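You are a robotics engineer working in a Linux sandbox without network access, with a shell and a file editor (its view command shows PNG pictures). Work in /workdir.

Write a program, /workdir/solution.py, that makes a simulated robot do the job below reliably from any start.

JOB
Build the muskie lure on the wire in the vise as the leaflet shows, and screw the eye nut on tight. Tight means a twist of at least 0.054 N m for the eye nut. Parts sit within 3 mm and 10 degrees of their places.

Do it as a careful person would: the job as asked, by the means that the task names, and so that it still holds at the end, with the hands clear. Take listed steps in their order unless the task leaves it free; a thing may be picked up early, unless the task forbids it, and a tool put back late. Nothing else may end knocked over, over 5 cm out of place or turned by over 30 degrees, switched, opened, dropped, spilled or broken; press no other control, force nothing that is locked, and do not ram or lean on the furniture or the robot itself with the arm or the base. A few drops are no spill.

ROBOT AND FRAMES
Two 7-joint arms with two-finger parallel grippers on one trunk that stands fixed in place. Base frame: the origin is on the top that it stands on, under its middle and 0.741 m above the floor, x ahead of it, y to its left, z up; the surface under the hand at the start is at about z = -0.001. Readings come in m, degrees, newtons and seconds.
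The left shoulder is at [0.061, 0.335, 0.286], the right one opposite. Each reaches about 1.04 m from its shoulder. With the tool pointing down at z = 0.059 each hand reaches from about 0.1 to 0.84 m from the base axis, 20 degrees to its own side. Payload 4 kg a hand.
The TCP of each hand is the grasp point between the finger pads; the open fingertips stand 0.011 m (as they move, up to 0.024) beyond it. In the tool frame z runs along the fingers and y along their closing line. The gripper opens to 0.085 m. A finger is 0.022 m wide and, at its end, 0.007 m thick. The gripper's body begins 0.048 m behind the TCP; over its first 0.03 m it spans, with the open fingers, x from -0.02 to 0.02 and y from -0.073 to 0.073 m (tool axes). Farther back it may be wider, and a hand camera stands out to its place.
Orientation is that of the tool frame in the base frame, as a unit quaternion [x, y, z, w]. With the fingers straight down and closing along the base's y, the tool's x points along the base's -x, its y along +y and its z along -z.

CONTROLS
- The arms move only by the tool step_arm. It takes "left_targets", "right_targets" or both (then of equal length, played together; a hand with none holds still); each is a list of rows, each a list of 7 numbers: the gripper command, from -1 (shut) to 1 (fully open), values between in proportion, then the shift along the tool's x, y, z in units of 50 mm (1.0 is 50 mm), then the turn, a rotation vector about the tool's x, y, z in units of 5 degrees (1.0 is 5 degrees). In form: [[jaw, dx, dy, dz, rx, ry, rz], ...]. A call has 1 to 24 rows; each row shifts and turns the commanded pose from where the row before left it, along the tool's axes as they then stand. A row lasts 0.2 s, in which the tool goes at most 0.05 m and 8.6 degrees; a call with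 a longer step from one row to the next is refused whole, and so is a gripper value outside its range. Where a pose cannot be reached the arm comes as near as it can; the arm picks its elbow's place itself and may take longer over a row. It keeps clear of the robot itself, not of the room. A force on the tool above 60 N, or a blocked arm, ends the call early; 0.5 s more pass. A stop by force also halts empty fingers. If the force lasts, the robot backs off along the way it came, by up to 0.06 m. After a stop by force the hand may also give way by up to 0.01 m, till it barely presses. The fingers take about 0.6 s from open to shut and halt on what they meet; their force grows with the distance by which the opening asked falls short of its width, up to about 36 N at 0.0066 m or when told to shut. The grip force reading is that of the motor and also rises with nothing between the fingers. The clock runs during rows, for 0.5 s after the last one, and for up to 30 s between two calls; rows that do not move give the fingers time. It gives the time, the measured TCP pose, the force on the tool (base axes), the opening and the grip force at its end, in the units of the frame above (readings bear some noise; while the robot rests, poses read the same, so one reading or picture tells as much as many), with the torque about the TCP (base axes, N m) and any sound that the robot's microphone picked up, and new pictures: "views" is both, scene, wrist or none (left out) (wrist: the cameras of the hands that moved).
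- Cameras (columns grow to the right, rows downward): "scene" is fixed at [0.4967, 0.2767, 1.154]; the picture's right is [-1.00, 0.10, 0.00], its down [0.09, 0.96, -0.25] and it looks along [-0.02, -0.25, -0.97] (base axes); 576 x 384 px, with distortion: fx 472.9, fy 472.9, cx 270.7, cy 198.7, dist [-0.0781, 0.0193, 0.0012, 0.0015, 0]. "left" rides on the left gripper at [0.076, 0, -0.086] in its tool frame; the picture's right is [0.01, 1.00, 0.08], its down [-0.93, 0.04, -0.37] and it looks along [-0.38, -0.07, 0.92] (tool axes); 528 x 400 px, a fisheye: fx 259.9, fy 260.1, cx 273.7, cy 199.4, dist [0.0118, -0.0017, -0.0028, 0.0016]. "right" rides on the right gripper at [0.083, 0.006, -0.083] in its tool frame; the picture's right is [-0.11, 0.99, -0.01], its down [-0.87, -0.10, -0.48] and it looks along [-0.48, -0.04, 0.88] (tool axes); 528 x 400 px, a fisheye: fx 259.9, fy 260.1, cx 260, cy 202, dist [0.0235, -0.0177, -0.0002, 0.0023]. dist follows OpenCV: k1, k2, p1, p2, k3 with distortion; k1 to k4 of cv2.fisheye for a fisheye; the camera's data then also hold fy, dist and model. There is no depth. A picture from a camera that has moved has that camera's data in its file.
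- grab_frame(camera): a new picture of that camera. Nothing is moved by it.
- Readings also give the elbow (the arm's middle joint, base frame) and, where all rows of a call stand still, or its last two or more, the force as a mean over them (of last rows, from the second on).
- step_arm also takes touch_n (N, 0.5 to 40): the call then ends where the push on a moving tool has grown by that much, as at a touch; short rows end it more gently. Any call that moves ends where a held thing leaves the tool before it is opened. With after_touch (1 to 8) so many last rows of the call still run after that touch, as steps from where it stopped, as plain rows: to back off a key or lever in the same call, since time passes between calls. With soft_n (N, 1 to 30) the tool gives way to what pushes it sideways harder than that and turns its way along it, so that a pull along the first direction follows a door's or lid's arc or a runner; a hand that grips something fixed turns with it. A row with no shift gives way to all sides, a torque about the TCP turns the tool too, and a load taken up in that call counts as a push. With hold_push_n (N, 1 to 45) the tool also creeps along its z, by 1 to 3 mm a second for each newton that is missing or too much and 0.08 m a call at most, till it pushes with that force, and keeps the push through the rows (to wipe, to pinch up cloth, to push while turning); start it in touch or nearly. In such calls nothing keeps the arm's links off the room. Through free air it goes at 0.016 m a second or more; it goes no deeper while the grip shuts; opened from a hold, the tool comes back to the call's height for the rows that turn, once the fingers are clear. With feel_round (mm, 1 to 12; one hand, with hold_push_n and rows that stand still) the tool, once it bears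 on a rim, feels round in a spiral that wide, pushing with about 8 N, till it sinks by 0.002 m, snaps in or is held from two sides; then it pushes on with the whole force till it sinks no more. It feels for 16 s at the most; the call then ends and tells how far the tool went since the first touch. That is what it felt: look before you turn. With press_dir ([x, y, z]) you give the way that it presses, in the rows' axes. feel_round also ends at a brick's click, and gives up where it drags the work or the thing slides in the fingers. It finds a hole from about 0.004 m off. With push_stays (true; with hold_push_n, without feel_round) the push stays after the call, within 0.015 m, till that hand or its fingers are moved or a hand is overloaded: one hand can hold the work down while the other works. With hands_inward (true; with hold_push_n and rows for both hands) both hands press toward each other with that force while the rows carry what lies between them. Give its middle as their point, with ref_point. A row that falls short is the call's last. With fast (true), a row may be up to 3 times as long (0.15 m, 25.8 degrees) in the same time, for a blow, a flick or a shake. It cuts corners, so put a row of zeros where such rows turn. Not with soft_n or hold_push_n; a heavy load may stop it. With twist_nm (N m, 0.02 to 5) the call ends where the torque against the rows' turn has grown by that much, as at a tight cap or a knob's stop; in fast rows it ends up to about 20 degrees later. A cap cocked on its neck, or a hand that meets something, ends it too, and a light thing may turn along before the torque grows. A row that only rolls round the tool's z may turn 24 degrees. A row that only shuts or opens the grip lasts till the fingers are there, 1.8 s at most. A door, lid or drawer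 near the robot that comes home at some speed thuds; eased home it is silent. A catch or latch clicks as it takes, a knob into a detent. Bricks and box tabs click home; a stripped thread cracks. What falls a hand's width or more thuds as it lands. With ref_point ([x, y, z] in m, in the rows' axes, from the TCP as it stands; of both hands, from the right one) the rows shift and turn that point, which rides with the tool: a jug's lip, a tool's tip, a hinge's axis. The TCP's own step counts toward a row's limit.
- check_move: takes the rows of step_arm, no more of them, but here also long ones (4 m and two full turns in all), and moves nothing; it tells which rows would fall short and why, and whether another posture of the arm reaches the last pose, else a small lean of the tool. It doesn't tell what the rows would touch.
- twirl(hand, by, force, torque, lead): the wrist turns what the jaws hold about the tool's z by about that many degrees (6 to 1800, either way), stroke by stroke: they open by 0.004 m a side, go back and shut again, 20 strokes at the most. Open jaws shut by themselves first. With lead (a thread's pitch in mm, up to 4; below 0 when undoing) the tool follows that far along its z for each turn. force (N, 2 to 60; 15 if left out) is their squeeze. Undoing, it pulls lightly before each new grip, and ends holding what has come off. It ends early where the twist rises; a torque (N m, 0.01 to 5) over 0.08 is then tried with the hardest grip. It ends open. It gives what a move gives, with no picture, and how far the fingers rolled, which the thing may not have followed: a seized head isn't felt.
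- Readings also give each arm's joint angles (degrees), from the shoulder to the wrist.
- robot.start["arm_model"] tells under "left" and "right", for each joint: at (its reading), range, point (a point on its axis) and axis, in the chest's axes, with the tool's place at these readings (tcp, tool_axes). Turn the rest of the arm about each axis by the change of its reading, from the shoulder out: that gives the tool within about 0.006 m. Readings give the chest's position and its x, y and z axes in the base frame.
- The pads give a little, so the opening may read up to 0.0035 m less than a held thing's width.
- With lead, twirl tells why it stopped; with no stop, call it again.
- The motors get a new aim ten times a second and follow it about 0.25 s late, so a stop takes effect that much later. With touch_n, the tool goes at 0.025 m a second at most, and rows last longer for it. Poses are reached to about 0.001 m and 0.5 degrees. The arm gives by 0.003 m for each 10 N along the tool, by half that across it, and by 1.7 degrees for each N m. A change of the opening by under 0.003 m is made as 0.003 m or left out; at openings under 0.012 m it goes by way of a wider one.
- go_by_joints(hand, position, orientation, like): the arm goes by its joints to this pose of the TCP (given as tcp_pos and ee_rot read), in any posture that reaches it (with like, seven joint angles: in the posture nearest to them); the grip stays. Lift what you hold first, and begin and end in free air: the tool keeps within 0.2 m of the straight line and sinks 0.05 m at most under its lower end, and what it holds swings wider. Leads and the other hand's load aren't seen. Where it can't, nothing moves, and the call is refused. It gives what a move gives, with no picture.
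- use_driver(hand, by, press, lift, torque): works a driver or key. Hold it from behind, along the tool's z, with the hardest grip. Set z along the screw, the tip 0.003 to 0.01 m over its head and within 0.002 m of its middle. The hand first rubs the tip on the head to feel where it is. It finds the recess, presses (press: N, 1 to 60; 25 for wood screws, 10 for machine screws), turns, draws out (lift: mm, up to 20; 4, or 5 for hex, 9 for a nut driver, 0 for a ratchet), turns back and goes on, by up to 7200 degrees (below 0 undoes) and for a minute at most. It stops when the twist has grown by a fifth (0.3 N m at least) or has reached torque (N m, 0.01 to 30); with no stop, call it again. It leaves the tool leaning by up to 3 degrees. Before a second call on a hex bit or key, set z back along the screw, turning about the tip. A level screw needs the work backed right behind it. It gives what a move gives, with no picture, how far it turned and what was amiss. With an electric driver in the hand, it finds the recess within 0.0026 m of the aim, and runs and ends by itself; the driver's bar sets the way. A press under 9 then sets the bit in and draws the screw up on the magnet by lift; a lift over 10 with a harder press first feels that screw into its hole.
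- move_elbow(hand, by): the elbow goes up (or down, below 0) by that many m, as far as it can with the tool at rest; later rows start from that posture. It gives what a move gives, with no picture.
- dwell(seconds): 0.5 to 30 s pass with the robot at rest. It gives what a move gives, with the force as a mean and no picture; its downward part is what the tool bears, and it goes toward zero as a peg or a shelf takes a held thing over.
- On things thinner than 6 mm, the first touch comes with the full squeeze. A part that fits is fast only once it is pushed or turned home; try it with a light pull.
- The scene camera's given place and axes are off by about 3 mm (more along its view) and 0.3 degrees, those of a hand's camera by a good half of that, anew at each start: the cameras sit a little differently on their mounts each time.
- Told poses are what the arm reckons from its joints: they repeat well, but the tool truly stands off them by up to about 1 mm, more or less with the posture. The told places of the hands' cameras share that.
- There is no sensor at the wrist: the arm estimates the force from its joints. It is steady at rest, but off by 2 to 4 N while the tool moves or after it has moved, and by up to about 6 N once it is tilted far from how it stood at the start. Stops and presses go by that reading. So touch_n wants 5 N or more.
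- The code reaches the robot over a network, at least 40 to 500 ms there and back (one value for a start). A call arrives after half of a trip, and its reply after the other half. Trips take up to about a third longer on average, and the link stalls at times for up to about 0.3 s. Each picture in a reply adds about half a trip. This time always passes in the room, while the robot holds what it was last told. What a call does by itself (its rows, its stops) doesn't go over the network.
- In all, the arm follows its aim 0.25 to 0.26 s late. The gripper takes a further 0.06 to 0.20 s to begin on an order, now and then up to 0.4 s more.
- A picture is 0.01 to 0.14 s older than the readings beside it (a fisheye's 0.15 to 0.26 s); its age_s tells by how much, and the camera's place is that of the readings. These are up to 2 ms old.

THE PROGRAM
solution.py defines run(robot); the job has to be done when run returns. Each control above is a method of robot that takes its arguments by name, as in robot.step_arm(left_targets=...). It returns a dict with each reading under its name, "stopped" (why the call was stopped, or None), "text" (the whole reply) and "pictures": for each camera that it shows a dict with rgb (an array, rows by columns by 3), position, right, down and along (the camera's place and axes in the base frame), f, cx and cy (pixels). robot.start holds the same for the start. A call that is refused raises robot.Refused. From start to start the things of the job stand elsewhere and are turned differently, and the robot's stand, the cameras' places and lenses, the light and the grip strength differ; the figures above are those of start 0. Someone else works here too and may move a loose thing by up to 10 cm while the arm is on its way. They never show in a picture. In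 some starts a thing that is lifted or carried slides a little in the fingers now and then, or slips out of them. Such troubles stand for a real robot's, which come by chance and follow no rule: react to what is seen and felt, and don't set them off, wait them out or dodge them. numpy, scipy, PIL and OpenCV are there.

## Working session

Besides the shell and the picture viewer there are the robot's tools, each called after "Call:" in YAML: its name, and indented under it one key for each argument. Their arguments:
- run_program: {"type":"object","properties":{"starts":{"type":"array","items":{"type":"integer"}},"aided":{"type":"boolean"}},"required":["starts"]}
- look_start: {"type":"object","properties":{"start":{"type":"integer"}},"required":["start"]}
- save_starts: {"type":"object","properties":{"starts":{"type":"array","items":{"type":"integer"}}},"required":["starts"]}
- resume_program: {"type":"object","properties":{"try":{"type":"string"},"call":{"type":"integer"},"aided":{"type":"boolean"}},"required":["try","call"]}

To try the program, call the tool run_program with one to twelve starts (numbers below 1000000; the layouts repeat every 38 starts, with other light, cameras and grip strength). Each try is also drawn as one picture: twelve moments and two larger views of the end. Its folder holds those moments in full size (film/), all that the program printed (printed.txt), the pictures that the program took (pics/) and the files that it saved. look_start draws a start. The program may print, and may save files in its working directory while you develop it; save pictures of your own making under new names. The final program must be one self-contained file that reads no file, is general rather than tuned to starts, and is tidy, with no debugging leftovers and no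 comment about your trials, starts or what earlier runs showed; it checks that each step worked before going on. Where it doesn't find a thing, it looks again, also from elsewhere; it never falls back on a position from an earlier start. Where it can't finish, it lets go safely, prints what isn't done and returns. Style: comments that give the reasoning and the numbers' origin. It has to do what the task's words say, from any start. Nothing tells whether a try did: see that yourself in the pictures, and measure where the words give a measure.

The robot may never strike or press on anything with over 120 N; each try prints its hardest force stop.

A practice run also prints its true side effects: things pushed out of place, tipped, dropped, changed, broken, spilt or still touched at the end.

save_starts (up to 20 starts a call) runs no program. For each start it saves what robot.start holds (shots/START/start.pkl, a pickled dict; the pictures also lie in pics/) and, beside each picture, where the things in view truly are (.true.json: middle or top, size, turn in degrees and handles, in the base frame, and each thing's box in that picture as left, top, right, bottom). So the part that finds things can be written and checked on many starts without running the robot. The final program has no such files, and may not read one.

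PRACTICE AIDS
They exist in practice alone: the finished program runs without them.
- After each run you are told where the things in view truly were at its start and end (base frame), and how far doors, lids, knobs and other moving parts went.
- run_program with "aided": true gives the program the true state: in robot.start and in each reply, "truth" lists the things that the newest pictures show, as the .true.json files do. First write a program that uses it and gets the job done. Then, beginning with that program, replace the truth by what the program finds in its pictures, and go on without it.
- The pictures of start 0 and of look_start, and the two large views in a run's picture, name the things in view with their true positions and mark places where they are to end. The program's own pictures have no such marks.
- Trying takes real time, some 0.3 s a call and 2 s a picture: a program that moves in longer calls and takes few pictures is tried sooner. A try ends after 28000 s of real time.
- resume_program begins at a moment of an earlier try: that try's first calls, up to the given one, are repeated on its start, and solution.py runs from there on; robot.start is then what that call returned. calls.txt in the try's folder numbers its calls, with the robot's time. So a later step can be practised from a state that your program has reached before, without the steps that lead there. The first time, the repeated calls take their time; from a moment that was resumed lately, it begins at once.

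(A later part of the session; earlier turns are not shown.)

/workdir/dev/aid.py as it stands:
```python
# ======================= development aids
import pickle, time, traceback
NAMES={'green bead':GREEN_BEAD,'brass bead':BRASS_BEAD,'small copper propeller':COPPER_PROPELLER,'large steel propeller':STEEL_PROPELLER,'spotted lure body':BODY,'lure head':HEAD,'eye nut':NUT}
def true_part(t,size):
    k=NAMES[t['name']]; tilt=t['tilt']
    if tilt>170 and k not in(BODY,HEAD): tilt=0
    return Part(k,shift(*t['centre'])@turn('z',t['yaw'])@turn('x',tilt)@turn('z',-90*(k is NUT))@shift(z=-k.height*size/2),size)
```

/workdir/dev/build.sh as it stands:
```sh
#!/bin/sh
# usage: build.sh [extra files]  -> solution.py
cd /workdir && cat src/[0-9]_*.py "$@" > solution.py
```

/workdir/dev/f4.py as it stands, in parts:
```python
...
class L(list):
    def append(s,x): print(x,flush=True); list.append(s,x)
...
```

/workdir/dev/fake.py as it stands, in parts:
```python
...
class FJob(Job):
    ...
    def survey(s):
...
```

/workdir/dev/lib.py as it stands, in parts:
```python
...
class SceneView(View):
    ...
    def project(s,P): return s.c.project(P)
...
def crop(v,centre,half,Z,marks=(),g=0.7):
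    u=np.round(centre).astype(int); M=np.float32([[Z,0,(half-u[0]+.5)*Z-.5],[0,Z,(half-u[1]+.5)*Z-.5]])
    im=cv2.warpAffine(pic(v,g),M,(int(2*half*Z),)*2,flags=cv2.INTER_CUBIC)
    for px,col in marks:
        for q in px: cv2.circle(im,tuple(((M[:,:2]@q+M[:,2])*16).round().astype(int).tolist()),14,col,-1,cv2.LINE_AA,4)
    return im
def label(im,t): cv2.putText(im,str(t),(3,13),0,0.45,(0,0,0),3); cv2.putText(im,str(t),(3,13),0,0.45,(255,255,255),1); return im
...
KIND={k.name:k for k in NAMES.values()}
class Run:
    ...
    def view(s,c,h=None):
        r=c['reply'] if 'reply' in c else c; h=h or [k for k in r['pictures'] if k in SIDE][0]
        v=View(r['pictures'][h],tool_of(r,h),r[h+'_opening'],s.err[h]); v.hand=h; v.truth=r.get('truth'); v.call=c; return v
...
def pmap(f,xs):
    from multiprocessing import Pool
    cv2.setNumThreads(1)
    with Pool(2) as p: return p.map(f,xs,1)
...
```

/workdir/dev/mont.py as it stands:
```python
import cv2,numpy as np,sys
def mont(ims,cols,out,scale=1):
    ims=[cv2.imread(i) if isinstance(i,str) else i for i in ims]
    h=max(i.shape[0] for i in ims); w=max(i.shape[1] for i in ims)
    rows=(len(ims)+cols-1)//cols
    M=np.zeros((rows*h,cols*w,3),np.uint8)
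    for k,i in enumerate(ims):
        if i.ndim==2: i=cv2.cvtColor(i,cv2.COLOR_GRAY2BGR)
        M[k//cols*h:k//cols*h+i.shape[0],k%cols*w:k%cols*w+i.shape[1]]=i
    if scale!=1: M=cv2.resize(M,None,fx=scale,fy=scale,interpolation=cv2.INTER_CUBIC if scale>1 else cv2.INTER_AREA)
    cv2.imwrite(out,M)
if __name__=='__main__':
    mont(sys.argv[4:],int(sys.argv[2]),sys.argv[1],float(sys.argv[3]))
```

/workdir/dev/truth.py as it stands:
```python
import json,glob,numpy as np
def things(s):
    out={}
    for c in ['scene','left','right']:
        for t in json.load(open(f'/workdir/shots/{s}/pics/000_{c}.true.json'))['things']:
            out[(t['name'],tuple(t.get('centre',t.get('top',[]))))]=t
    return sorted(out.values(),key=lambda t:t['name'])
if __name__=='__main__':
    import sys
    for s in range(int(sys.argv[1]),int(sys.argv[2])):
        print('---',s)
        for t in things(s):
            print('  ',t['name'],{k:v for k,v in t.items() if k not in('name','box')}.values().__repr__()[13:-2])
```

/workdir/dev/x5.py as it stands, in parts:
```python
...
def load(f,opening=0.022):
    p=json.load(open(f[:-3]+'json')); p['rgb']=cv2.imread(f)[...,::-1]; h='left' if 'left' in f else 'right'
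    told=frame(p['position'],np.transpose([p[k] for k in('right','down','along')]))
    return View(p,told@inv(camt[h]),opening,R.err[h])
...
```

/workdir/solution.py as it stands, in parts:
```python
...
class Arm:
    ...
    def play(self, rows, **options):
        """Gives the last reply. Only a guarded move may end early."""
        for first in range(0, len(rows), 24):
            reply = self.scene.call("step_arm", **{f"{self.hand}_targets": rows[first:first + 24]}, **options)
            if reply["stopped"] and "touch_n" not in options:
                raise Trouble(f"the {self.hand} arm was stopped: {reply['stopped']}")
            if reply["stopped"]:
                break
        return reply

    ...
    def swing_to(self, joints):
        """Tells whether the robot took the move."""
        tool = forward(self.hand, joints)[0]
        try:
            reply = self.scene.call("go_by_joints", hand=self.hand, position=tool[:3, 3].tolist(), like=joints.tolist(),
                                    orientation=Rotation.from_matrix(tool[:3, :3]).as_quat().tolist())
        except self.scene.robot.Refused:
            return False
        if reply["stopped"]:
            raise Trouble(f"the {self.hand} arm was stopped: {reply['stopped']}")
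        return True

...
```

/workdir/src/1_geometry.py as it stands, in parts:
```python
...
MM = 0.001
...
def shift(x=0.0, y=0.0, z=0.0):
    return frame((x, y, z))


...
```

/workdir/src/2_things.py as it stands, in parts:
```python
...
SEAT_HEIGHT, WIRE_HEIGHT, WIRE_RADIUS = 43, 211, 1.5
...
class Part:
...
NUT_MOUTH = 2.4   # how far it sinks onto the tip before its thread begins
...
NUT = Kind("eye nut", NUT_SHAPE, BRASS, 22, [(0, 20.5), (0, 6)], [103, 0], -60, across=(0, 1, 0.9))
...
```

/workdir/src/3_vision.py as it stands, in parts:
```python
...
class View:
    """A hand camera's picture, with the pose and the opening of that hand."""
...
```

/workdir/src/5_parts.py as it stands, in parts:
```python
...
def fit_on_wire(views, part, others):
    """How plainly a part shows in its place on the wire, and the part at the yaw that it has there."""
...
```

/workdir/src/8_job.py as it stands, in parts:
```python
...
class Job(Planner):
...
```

Call:
run_program:
  starts: [10062,10063,10064,10065,10066,10067,10068,10069,10070,10071,10072,10073]

```text
start 10062: the program ran to its end; ended at 1526 s after 680 calls; force stops 0; side effects: none; picture: runs/043_start10062/film.png
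truly, at the start (base frame, m): green bead middle [0.5, 0.114, 0.006], turned 175.0 degrees; small copper propeller middle [0.668, -0.019, 0.005], turned -126.0 degrees; brass bead middle [0.71, 0.038, 0.005], turned -70.0 degrees; spotted lure body middle [0.684, -0.081, 0.033], turned 139.0 degrees; brass bead middle [0.52, 0.013, 0.005], turned 79.0 degrees; lure head middle [0.795, -0.017, 0.027], turned 158.0 degrees; large steel propeller middle [0.577, 0.016, 0.005], turned -44.0 degrees; eye nut middle [0.674, 0.082, 0.004], turned 117.0 degrees; lure leaflet middle [0.359, -0.193, 0.139], turned 171.0 degrees; peg board middle [0.395, 0.019, 0.019], turned 166.0 degrees
truly, at the end (base frame, m): green bead middle [0.613, 0.056, 0.046], turned -171.0 degrees; small copper propeller middle [0.613, 0.056, 0.059], turned -2.0 degrees; spotted lure body middle [0.614, 0.057, 0.108], turned 148.0 degrees; brass bead middle [0.613, 0.057, 0.147], turned 69.0 degrees; lure head middle [0.614, 0.056, 0.167], turned 125.0 degrees; large steel propeller middle [0.614, 0.057, 0.187], turned -3.0 degrees; eye nut middle [0.613, 0.056, 0.21], turned -71.0 degrees
At 244 s: the left arm was stopped: stopped (left hand): the held thing left the tool; the commanded pose is now the measured one.
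At 425 s: the right arm was stopped: stopped in row 6 (right hand): the held thing left the tool; the commanded pose is now the measured one.
The lure is built and its eye nut is tight.

start 10063: the program ran to its end; ended at 1192 s after 566 calls; force stops 0; side effects: none; picture: runs/043_start10063/film.png
truly, at the start (base frame, m): green bead middle [0.841, 0.021, 0.0], turned -109.0 degrees; small copper propeller middle [0.407, 0.009, -0.001], turned 108.0 degrees; brass bead middle [0.197, -0.037, 0.013], turned -56.0 degrees; spotted lure body middle [0.722, -0.211, 0.028], turned 161.0 degrees; brass bead middle [0.695, 0.022, -0.001], turned -83.0 degrees; lure head middle [0.555, 0.1, 0.008], turned 69.0 degrees; large steel propeller middle [0.533, -0.133, -0.001], turned -137.0 degrees; eye nut middle [0.433, -0.119, -0.001], turned -176.0 degrees; peg board middle [0.273, -0.031, 0.004], turned 5.0 degrees
truly, at the end (base frame, m): small copper propeller middle [0.528, -0.044, 0.054], turned 2.0 degrees; spotted lure body middle [0.526, -0.043, 0.104], turned -169.0 degrees; lure head middle [0.527, -0.043, 0.164], turned 55.0 degrees; large steel propeller middle [0.526, -0.043, 0.184], turned -178.0 degrees; eye nut middle [0.527, -0.043, 0.208], turned -104.0 degrees
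truly, parts that move: end porch window turns from 0 (shut) to 80 (open) degrees: 0 at the start, 0 to 0 on the way, 0 at the end
The lure is built and its eye nut is tight.

start 10064: the program ran to its end; ended at 1064 s after 591 calls; force stops 0; side effects: none; picture: runs/043_start10064/film.png
truly, at the start (base frame, m): green bead middle [0.251, -0.215, 0.006], turned 96.0 degrees; small copper propeller middle [0.273, 0.128, 0.01], turned 67.0 degrees; brass bead middle [0.156, 0.092, 0.004], turned -148.0 degrees; spotted lure body middle [0.313, -0.139, 0.048], turned -17.0 degrees; brass bead middle [0.164, -0.241, 0.004], turned 33.0 degrees; lure head middle [0.398, 0.394, 0.014], turned -176.0 degrees; large steel propeller middle [0.205, 0.007, 0.005], turned -86.0 degrees; eye nut middle [0.309, 0.366, 0.004], turned 149.0 degrees; peg board middle [0.333, -0.139, 0.02], turned -124.0 degrees
truly, at the end (base frame, m): green bead middle [0.285, 0.081, 0.048], turned 132.0 degrees; small copper propeller middle [0.285, 0.081, 0.06], turned 81.0 degrees; brass bead middle [0.285, 0.081, 0.072], turned -138.0 degrees; spotted lure body middle [0.285, 0.081, 0.112], turned -11.0 degrees; brass bead middle [0.284, 0.081, 0.152], turned 44.0 degrees; lure head middle [0.285, 0.082, 0.173], turned -139.0 degrees; large steel propeller middle [0.285, 0.081, 0.194], turned -100.0 degrees; eye nut middle [0.285, 0.081, 0.217], turned -135.0 degrees
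The lure is built and its eye nut is tight.

start 10065: the program ran to its end; ended at 1216 s after 628 calls; force stops 0; side effects: none; picture: runs/043_start10065/film.png
truly, at the start (base frame, m): green bead middle [0.644, -0.182, 0.013], turned -64.0 degrees; small copper propeller middle [0.622, -0.279, 0.002], turned 10.0 degrees; brass bead middle [0.542, -0.175, 0.002], turned 64.0 degrees; spotted lure body middle [0.877, -0.13, 0.046], turned 176.0 degrees; brass bead middle [0.821, -0.152, 0.016], turned -75.0 degrees; lure head middle [0.564, -0.047, 0.011], turned -25.0 degrees; large steel propeller middle [0.66, -0.058, 0.002], turned -28.0 degrees; eye nut middle [0.418, -0.072, 0.016], turned 18.0 degrees; peg board middle [0.414, -0.044, 0.007], turned -34.0 degrees; yellow enamel can middle [0.209, 0.324, 0.023], turned 77.0 degrees
truly, at the end (base frame, m): green bead middle [0.62, -0.161, 0.046], turned -57.0 degrees; small copper propeller middle [0.62, -0.161, 0.059], turned -12.0 degrees; brass bead middle [0.62, -0.161, 0.071], turned 39.0 degrees; spotted lure body middle [0.621, -0.162, 0.112], turned -152.0 degrees; brass bead middle [0.621, -0.161, 0.154], turned -49.0 degrees; lure head middle [0.621, -0.16, 0.175], turned -40.0 degrees; large steel propeller middle [0.62, -0.16, 0.196], turned -11.0 degrees; eye nut middle [0.62, -0.161, 0.221], turned -73.0 degrees
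At 350 s: the spotted body is not to be seen.
The lure is built and its eye nut is tight.

start 10066: the program ran to its end; ended at 1193 s after 634 calls; force stops 0; side effects: none; picture: runs/043_start10066/film.png
truly, at the start (base frame, m): green bead middle [0.441, 0.003, -0.002], turned -12.0 degrees; small copper propeller middle [0.129, 0.002, 0.012], turned -72.0 degrees; brass bead middle [0.225, -0.196, -0.004], turned -87.0 degrees; spotted lure body middle [0.67, -0.11, 0.043], turned 177.0 degrees; lure head middle [0.284, 0.064, 0.007], turned -115.0 degrees; large steel propeller middle [0.357, 0.043, -0.003], turned 134.0 degrees; eye nut middle [0.135, -0.183, -0.004], turned 97.0 degrees
truly, at the end (base frame, m): green bead middle [0.418, -0.1, 0.043], turned -19.0 degrees; small copper propeller middle [0.419, -0.1, 0.057], turned 176.0 degrees; brass bead middle [0.419, -0.101, 0.069], turned -121.0 degrees; spotted lure body middle [0.419, -0.1, 0.112], turned 156.0 degrees; brass bead middle [0.419, -0.1, 0.155], turned -128.0 degrees; lure head middle [0.418, -0.099, 0.177], turned -167.0 degrees; large steel propeller middle [0.418, -0.1, 0.2], turned 175.0 degrees; eye nut middle [0.418, -0.1, 0.225], turned 16.0 degrees
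truly, parts that move: end porch window turns from 0 (shut) to 80 (open) degrees: 0 at the start, 0 to 0 on the way, 0 at the end
At 238 s: the jaws are shut without the copper propeller.
The lure is built and its eye nut is tight.

start 10067: the program ran to its end; ended at 1251 s after 623 calls; force stops 0; side effects: none; picture: runs/043_start10067/film.png
truly, at the start (base frame, m): green bead middle [0.699, 0.06, -0.001], turned 97.0 degrees; small copper propeller middle [0.663, -0.202, -0.002], turned 119.0 degrees; brass bead middle [0.676, -0.039, 0.007], turned -115.0 degrees; spotted lure body middle [0.644, 0.014, 0.027], turned -179.0 degrees; brass bead middle [0.744, 0.081, -0.003], turned -36.0 degrees; lure head middle [0.862, 0.024, 0.007], turned -88.0 degrees; large steel propeller middle [0.378, -0.066, 0.012], turned -179.0 degrees; eye nut middle [0.601, 0.004, -0.003], turned 30.0 degrees; lure leaflet middle [0.458, -0.379, 0.118], turned 176.0 degrees
truly, at the end (base frame, m): small copper propeller middle [0.644, -0.041, 0.053], turned 169.0 degrees; spotted lure body middle [0.643, -0.04, 0.105], turned 171.0 degrees; lure head middle [0.643, -0.041, 0.165], turned -98.0 degrees; large steel propeller middle [0.643, -0.041, 0.186], turned 170.0 degrees; eye nut middle [0.644, -0.04, 0.209], turned 75.0 degrees
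At 231 s: the right arm was stopped: stopped in row 3 (right hand): the held thing left the tool; the commanded pose is now the measured one.
The lure is built and its eye nut is tight.

start 10068: the program ran to its end; ended at 1179 s after 625 calls; force stops 0; side effects: none; picture: runs/043_start10068/film.png
truly, at the start (base frame, m): green bead middle [0.183, -0.105, 0.015], turned 59.0 degrees; small copper propeller middle [0.334, 0.235, 0.001], turned -117.0 degrees; brass bead middle [0.425, 0.379, 0.0], turned -78.0 degrees; spotted lure body middle [0.243, 0.004, 0.042], turned 114.0 degrees; brass bead middle [0.376, 0.191, 0.0], turned 40.0 degrees; lure head middle [0.271, 0.148, 0.008], turned -86.0 degrees; large steel propeller middle [0.275, 0.057, 0.001], turned -165.0 degrees; eye nut middle [0.382, 0.368, 0.0], turned 153.0 degrees; lure leaflet middle [0.506, -0.098, 0.122], turned -103.0 degrees; peg board middle [0.201, -0.083, 0.015], turned -79.0 degrees
truly, at the end (base frame, m): green bead middle [0.215, 0.15, 0.042], turned 76.0 degrees; small copper propeller middle [0.215, 0.15, 0.054], turned 81.0 degrees; brass bead middle [0.215, 0.15, 0.066], turned 48.0 degrees; spotted lure body middle [0.215, 0.15, 0.105], turned 97.0 degrees; lure head middle [0.215, 0.15, 0.163], turned 94.0 degrees; large steel propeller middle [0.215, 0.15, 0.184], turned -97.0 degrees; eye nut middle [0.215, 0.15, 0.206], turned -40.0 degrees
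truly, parts that move: end porch window turns from 0 (shut) to 80 (open) degrees: 0 at the start, 0 to 0 on the way, 0 at the end
The lure is built and its eye nut is tight.

start 10069: the program ran to its end; ended at 1349 s after 707 calls; force stops 0; side effects: none; picture: runs/043_start10069/film.png
truly, at the start (base frame, m): green bead middle [0.483, 0.177, 0.001], turned 99.0 degrees; small copper propeller middle [0.829, -0.058, 0.0], turned 133.0 degrees; brass bead middle [0.559, 0.023, 0.0], turned 175.0 degrees; spotted lure body middle [0.675, -0.062, 0.031], turned -64.0 degrees; brass bead middle [0.539, -0.124, 0.0], turned 154.0 degrees; lure head middle [0.692, 0.078, 0.01], turned -78.0 degrees; large steel propeller middle [0.571, 0.207, 0.0], turned -79.0 degrees; eye nut middle [0.849, 0.082, 0.014], turned 2.0 degrees; lure leaflet middle [0.48, -0.333, 0.12], turned 176.0 degrees; peg board middle [0.406, 0.019, 0.016], turned -147.0 degrees
truly, at the end (base frame, m): green bead middle [0.606, 0.092, 0.046], turned 113.0 degrees; small copper propeller middle [0.606, 0.092, 0.059], turned -180.0 degrees; brass bead middle [0.605, 0.091, 0.157], turned 169.0 degrees; spotted lure body middle [0.606, 0.092, 0.114], turned -66.0 degrees; brass bead middle [0.605, 0.092, 0.072], turned 170.0 degrees; lure head middle [0.605, 0.092, 0.179], turned -92.0 degrees; large steel propeller middle [0.606, 0.092, 0.201], turned -179.0 degrees; eye nut middle [0.606, 0.092, 0.226], turned -67.0 degrees
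At 192 s: the copper propeller is not where it was seen.
At 429 s: the right arm was stopped: stopped in row 5 (right hand): the held thing left the tool; the commanded pose is now the measured one.
At 697 s: the left arm was stopped: stopped (left hand): the held thing left the tool; the commanded pose is now the measured one.
The lure is built and its eye nut is tight.

start 10070: the program ran to its end; ended at 1697 s after 745 calls; force stops 0; side effects: none; picture: runs/043_start10070/film.png
truly, at the start (base frame, m): green bead middle [0.436, -0.132, 0.006], turned 153.0 degrees; small copper propeller middle [0.568, -0.031, 0.005], turned -23.0 degrees; brass bead middle [0.689, -0.081, 0.005], turned -142.0 degrees; spotted lure body middle [0.532, -0.285, 0.035], turned -43.0 degrees; brass bead middle [0.356, -0.089, 0.005], turned -89.0 degrees; lure head middle [0.482, -0.112, 0.025], turned 149.0 degrees; large steel propeller middle [0.333, 0.081, 0.02], turned -137.0 degrees; eye nut middle [0.817, -0.257, 0.005], turned -2.0 degrees; lure leaflet middle [0.216, -0.209, 0.133], turned 155.0 degrees; peg board middle [0.369, 0.066, 0.021], turned 160.0 degrees
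truly, at the end (base frame, m): small copper propeller middle [0.516, -0.113, 0.063], turned -32.0 degrees; spotted lure body middle [0.516, -0.114, 0.116], turned -34.0 degrees; lure head middle [0.516, -0.113, 0.179], turned -17.0 degrees; large steel propeller middle [0.516, -0.114, 0.201], turned 148.0 degrees; eye nut middle [0.515, -0.113, 0.225], turned 21.0 degrees
At 1211 s: the eye nut has come off the wire.
The lure is built and its eye nut is tight.

start 10071: the program ran to its end; ended at 1225 s after 593 calls; force stops 0; side effects: none; picture: runs/043_start10071/film.png
truly, at the start (base frame, m): green bead middle [0.303, 0.098, -0.002], turned -67.0 degrees; small copper propeller middle [0.177, 0.414, 0.011], turned -37.0 degrees; brass bead middle [0.188, 0.206, -0.004], turned -125.0 degrees; spotted lure body middle [0.281, -0.149, 0.026], turned 158.0 degrees; brass bead middle [0.302, 0.061, -0.004], turned -107.0 degrees; lure head middle [0.275, 0.446, 0.02], turned 26.0 degrees; large steel propeller middle [0.374, 0.017, 0.011], turned -109.0 degrees; eye nut middle [0.277, 0.232, -0.004], turned 33.0 degrees; peg board middle [0.352, -0.069, 0.012], turned -47.0 degrees; lure leaflet middle [0.612, -0.106, 0.13], turned -87.0 degrees
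truly, at the end (base frame, m): small copper propeller middle [0.256, 0.162, 0.053], turned -77.0 degrees; brass bead middle [0.256, 0.162, 0.147], turned -135.0 degrees; spotted lure body middle [0.257, 0.161, 0.106], turned -146.0 degrees; lure head middle [0.257, 0.162, 0.168], turned 36.0 degrees; large steel propeller middle [0.257, 0.162, 0.189], turned -81.0 degrees; eye nut middle [0.257, 0.162, 0.213], turned 11.0 degrees
The lure is built and its eye nut is tight.

start 10072: the program ran to its end; ended at 1146 s after 589 calls; force stops 0; side effects: none; picture: runs/043_start10072/film.png
truly, at the start (base frame, m): green bead middle [0.174, 0.046, 0.002], turned 123.0 degrees; small copper propeller middle [0.425, 0.038, 0.001], turned 160.0 degrees; brass bead middle [0.387, -0.068, 0.001], turned -14.0 degrees; spotted lure body middle [0.238, -0.065, 0.031], turned -134.0 degrees; brass bead middle [0.218, 0.051, 0.001], turned 6.0 degrees; lure head middle [0.313, 0.224, 0.025], turned 132.0 degrees; large steel propeller middle [0.045, -0.129, 0.001], turned -153.0 degrees; eye nut middle [0.372, 0.316, 0.0], turned -144.0 degrees; peg board middle [0.28, 0.212, 0.006], turned -112.0 degrees; lure leaflet middle [0.573, -0.235, 0.128], turned -77.0 degrees; peg board middle [0.311, -0.254, 0.017], turned -84.0 degrees
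truly, at the end (base frame, m): small copper propeller middle [0.275, -0.015, 0.059], turned 85.0 degrees; brass bead middle [0.276, -0.016, 0.071], turned -26.0 degrees; spotted lure body middle [0.275, -0.016, 0.113], turned -133.0 degrees; brass bead middle [0.275, -0.015, 0.156], turned 16.0 degrees; lure head middle [0.276, -0.015, 0.177], turned 102.0 degrees; large steel propeller middle [0.275, -0.015, 0.199], turned -90.0 degrees; eye nut middle [0.275, -0.015, 0.224], turned 68.0 degrees
The lure is built and its eye nut is tight.

start 10073: the program ran to its end; ended at 1002 s after 536 calls; force stops 0; side effects: none; picture: runs/043_start10073/film.png
truly, at the start (base frame, m): green bead middle [0.615, 0.013, -0.002], turned 113.0 degrees; small copper propeller middle [0.332, -0.219, -0.003], turned 129.0 degrees; brass bead middle [0.373, -0.167, -0.004], turned 37.0 degrees; spotted lure body middle [0.378, -0.013, 0.024], turned -119.0 degrees; brass bead middle [0.588, -0.133, 0.01], turned 11.0 degrees; lure head middle [0.477, 0.002, 0.005], turned -30.0 degrees; large steel propeller middle [0.688, -0.005, -0.003], turned 177.0 degrees; eye nut middle [0.432, -0.042, -0.004], turned 127.0 degrees; peg board middle [0.222, -0.024, 0.002], turned 5.0 degrees
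truly, at the end (base frame, m): green bead middle [0.425, -0.106, 0.037], turned 75.0 degrees; small copper propeller middle [0.425, -0.106, 0.049], turned 174.0 degrees; brass bead middle [0.426, -0.106, 0.06], turned 50.0 degrees; spotted lure body middle [0.426, -0.105, 0.098], turned -134.0 degrees; lure head middle [0.426, -0.106, 0.155], turned -23.0 degrees; large steel propeller middle [0.425, -0.106, 0.175], turned 175.0 degrees; eye nut middle [0.426, -0.106, 0.197], turned 83.0 degrees
The lure is built and its eye nut is tight.
```

```bash
cd /workdir; cmp solution.py dev/final_v4.py && echo "solution.py = v4"; ls runs/043_start10070/pics/*.png | sed 's/.*\///;s/.png//;s/_left/l/;s/_right/r/' | tail -45 | tr '\n' ' '; echo; awk '$2>1135 && $2<1225' runs/043_start10070/calls.txt | sed 's/step_arm/st/;s/go_by_joints/go/' | tr '\n' ';'; echo; grep twirl runs/043_start10070/calls.txt | tr '\n' ';'; ls runs/043_start10070/film
```

```text
solution.py = v4
627r 629r 631r 634r 636r 638r 640r 645l 648l 650l 652l 654l 657l 663l 669l 673l 676l 682r 685r 687r 690r 693r 695r 697r 706l 710l 716l 723l 727l 735r 740r 742r 744r 747r 749r 753r 755r 759r 765r 772r 778r 791r 793r 796r 803r 
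551 1135.6 s go;552 1138.3 s go;553 1140.9 s go;554 1143.2 s go;555 1144.7 s st;556 1145.7 s st;557 1164.6 s twirl;558 1165.9 s st;559 1167.5 s st;560 1168.8 s st;561 1172.1 s go;562 1175.3 s go;563 1177.8 s go;564 1180.3 s go;565 1183.0 s go;566 1184.5 s st;567 1185.5 s st;568 1209.7 s twirl;569 1211.0 s st;570 1212.2 s st;571 1215.7 s go;572 1217.0 s st;573 1220.1 s go;574 1222.1 s st;575 1224.4 s go;
429 787.5 s twirl;439 816.0 s twirl;449 844.3 s twirl;459 872.7 s twirl;469 901.3 s twirl;480 930.9 s twirl;490 959.3 s twirl;500 987.7 s twirl;509 1015.3 s twirl;519 1043.4 s twirl;528 1070.9 s twirl;537 1098.4 s twirl;547 1127.0 s twirl;557 1164.6 s twirl;568 1209.7 s twirl;720 1631.2 s twirl;726 1649.4 s twirl;00_0s.png
01_56s.png
02_92s.png
03_184s.png
04_259s.png
05_405s.png
06_567s.png
07_832s.png
08_988s.png
09_1229s.png
10_1439s.png
11_1697s.png
```

View /workdir/runs/043_start10070/film.png

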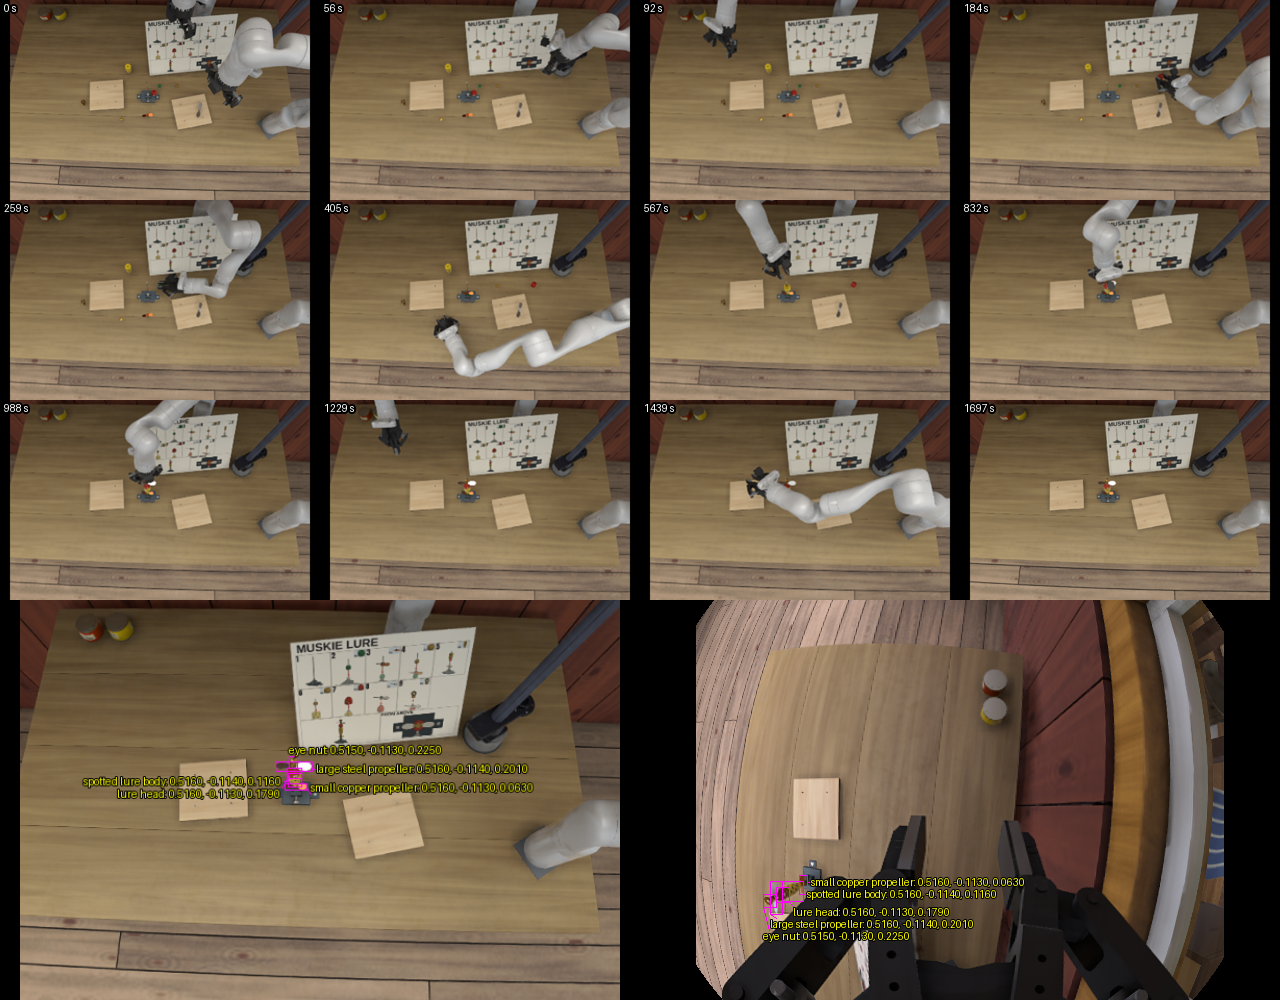

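```bash
cd /workdir/dev; cat > x10.py <<'EOF'
exec(open("/workdir/dev/lib.py").read())
def one(name):
    R=Run(name); out=[]
    for c in R.calls:
        r=c['reply']
        if c['control']=='twirl' and 'nothing' in (r['stopped'] or ''):
            h=c['args']['hand']; n=R.calls[c['n']]['reply']; b=R.calls[c['n']-2]['reply']
            out.append('%s size %.2f rolled %d dt %.0f open %.1f -> %.1f force %.0f dz %.1f'%(name,R.bench.size,r['fingers rolled'],r['time']-b['time'],1e3*r[h+'_opening'],1e3*n[h+'_opening'],n[h+'_grip_force'],1e3*(n[h+'_tcp_pos'][2]-b[h+'_tcp_pos'][2])))
    # how the screwed-down nut scores in the last inspection views
    cs=[c for c in R.calls if 'inspect' in c['who'] and 'look_from' in c['who'] and c['reply'].get('pictures')][-2:]
    if cs:
        c=cs[-1]; s=R.bench.size; st=[Part(KIND[n],p,s) for n,p in c['stack']][:-1]; V=[R.view(x) for x in cs]
        out.append('   '+name+' seated '+' '.join('%.2f'%fit_on_wire(V,Part(NUT,c['vise']@shift(z=(WIRE_HEIGHT-NUT_MOUTH-d)*MM*s),s),st)[0] for d in(0,1.5,3)))
    return out
names=[os.path.basename(d) for d in sorted(glob.glob('/workdir/runs/03[89]_start*'))]
L=sum(pmap(one,names),[])
print('\n'.join(l for l in L if l[0]!=' ')); print(' |'.join(l[12:] for l in L if l[0]==' '))
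EOF
python3 x10.py; cat > x11.py <<'EOF'
exec(open("/workdir/dev/lib.py").read())
ims=[]
for f in sorted(glob.glob('/workdir/runs/043_start10065/pics/*t.png'))[:20]:
    p=json.load(open(f[:-3]+'json')); p['rgb']=cv2.imread(f)[...,::-1]; v=View(p,np.eye(4),0.085,np.eye(4)); P=np.array([.877,-.13,.046]); u=v.project(P)
    if 0<u[0]<528 and 0<u[1]<400: ims.append(label(crop(v,u,45,2.4),os.path.basename(f)[:5]+' %.2f'%norm(v.eye-P)))
mont(ims,6,'/workdir/view/a.png')
EOF
python3 x11.py
```

```text
038_start2001 size 1.07 rolled 119 dt 19 open 9.7 -> 9.7 force 40 dz -3.1
038_start2002 size 0.95 rolled 95 dt 18 open 8.7 -> 8.7 force 42 dz -3.5
038_start2004 size 1.05 rolled 119 dt 18 open 6.8 -> 6.8 force 41 dz -3.3
038_start2006 size 0.96 rolled 72 dt 17 open 4.1 -> 4.1 force 28 dz -4.0
038_start2012 size 0.96 rolled 119 dt 18 open 10.2 -> 10.2 force 24 dz -3.5
038_start2014 size 1.03 rolled 143 dt 19 open 12.8 -> 12.8 force 22 dz -3.5
039_start2000 size 0.97 rolled 143 dt 19 open 9.4 -> 9.0 force 43 dz -3.5
039_start2003 size 0.93 rolled 67 dt 24 open 3.5 -> 3.5 force 26 dz -2.6
039_start2005 size 1.05 rolled 119 dt 18 open 13.5 -> 13.5 force 22 dz -2.9
039_start2010 size 1.06 rolled 41 dt 16 open 13.2 -> 13.2 force 38 dz -3.1
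039_start2013 size 1.06 rolled 143 dt 19 open 12.2 -> 12.2 force 22 dz -3.3
039_start2016 size 1.04 rolled 143 dt 19 open 7.2 -> 7.2 force 31 dz -3.5
039_start2019 size 1.07 rolled 119 dt 18 open 15.0 -> 15.0 force 34 dz -3.0
039_start2023 size 1.02 rolled 119 dt 18 open 12.4 -> 12.4 force 26 dz -3.3
039_start2024 size 0.97 rolled 119 dt 19 open 8.6 -> 8.6 force 44 dz -4.4
039_start2025 size 0.99 rolled 95 dt 18 open 8.0 -> 8.0 force 29 dz -3.1
2001 seated 0.58 0.67 0.70 |2002 seated 0.65 0.71 0.74 |2004 seated 0.65 0.70 0.73 |2006 seated 0.36 0.46 0.54 |2007 seated 0.48 0.63 0.67 |2008 seated 0.40 0.55 0.65 |2009 seated 0.40 0.61 0.64 |2011 seated 0.42 0.64 0.67 |2012 seated 0.43 0.67 0.70 |2014 seated 0.50 0.72 0.73 |2015 seated 0.47 0.63 0.68 |2017 seated 0.61 0.68 0.71 |2000 seated 0.48 0.67 0.67 |2003 seated 0.47 0.62 0.66 |2005 seated 0.45 0.73 0.74 |2010 seated 0.54 0.65 0.67 |2013 seated 0.46 0.53 0.54 |2016 seated 0.36 0.63 0.65 |2019 seated 0.39 0.69 0.70 |2021 seated 0.62 0.65 0.66 |2022 seated 0.34 0.65 0.70 |2023 seated 0.35 0.74 0.77 |2024 seated 0.42 0.49 0.66 |2025 seated 0.36 0.63 0.66
```

View /workdir/view/a.png

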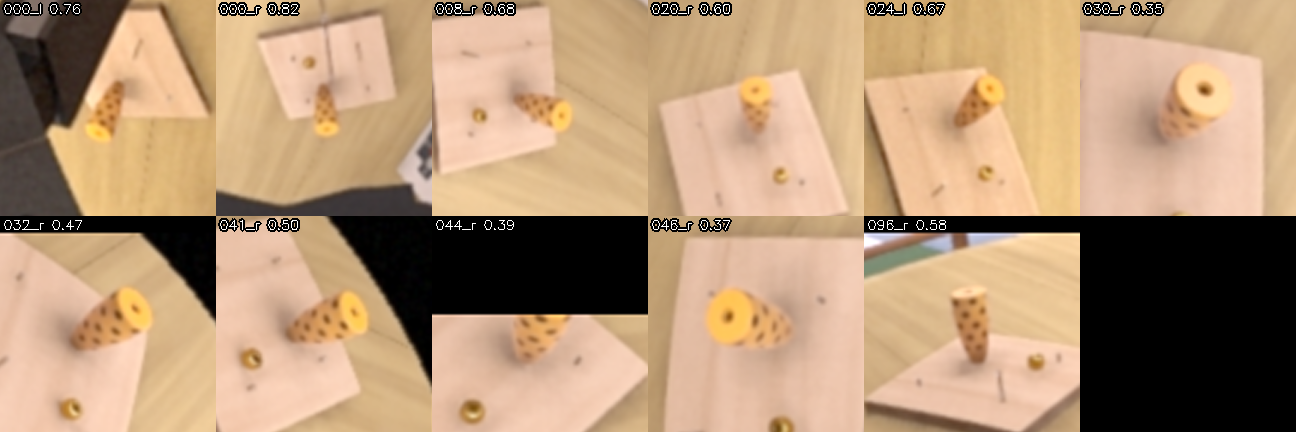

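```bash
cd /workdir; cat dev/short.py; cat > dev/only_survey.py <<'EOF'

def run(robot):
    Job(robot).survey()
EOF
dev/build.sh dev/aid.py dev/rec.py dev/only_survey.py
```

```text
def _short(self):
    self.survey(); self.insist(self.make_room)
    for number in range(2): self.insist(self.put_on, number)
Job.build=_short
```

Call:
run_program:
  starts: [10065]
  aided: true

```text
start 10065: the program ran to its end; ended at 76 s after 35 calls; force stops 0; side effects: none; picture: runs/044_start10065/film.png
truly, at the start (base frame, m): green bead middle [0.644, -0.182, 0.013], turned -64.0 degrees; small copper propeller middle [0.622, -0.279, 0.002], turned 10.0 degrees; brass bead middle [0.542, -0.175, 0.002], turned 64.0 degrees; spotted lure body middle [0.877, -0.13, 0.046], turned 176.0 degrees; brass bead middle [0.821, -0.152, 0.016], turned -75.0 degrees; lure head middle [0.564, -0.047, 0.011], turned -25.0 degrees; large steel propeller middle [0.66, -0.058, 0.002], turned -28.0 degrees; eye nut middle [0.418, -0.072, 0.016], turned 18.0 degrees; peg board middle [0.414, -0.044, 0.007], turned -34.0 degrees; yellow enamel can middle [0.209, 0.324, 0.023], turned 77.0 degrees
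truly, at the end (base frame, m): green bead middle [0.644, -0.182, 0.013], turned -64.0 degrees; small copper propeller middle [0.622, -0.279, 0.002], turned 10.0 degrees; brass bead middle [0.542, -0.175, 0.002], turned 64.0 degrees; spotted lure body middle [0.877, -0.13, 0.046], turned 176.0 degrees; brass bead middle [0.821, -0.152, 0.016], turned -75.0 degrees; lure head middle [0.564, -0.047, 0.011], turned -25.0 degrees; large steel propeller middle [0.66, -0.058, 0.002], turned -28.0 degrees; eye nut middle [0.418, -0.072, 0.016], turned 18.0 degrees; peg board middle [0.848, -0.121, 0.018], turned 16.0 degrees
survey 76 size 1.022 table -0.0046 vise [ 0.6203 -0.1609] 169.6 ['spotted body']
```

```bash
cd /workdir; dev/build.sh; cmp solution.py dev/final_v4.py && echo "solution.py = v4 again"
```

```text
solution.py = v4 again
```

```bash
cd /workdir && cmp solution.py dev/final_v4.py && echo "identical to v4" && wc -l solution.py && python3 -c "import ast;ast.parse(open('solution.py').read());print('parses')" && grep -n -i -E "open\(|imread|imwrite|pickle|\.save|truth|np\.load|start [0-9]|trial|debug|TODO" solution.py; grep -n -E "^(import|from) " solution.py; grep -n "print(" solution.py
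```

```text
identical to v4
2036 solution.py
parses
2:import copy
3:import itertools
4:from collections import Counter
5:from dataclasses import dataclass
6:from functools import cached_property
7:from typing import NamedTuple
9:import cv2
10:import numpy as np
11:from numpy.linalg import inv, norm
12:from scipy.optimize import least_squares
13:from scipy.spatial.transform import Rotation
1996:                print(f"At {self.readings['time']:.0f} s: {trouble}.")
2024:                print(f"While the hands withdraw: {trouble}.")
2031:        print("The lure is built and its eye nut is tight.")
2034:        print(f"Not done: {trouble}. Parts not on the wire: {left}.")
```

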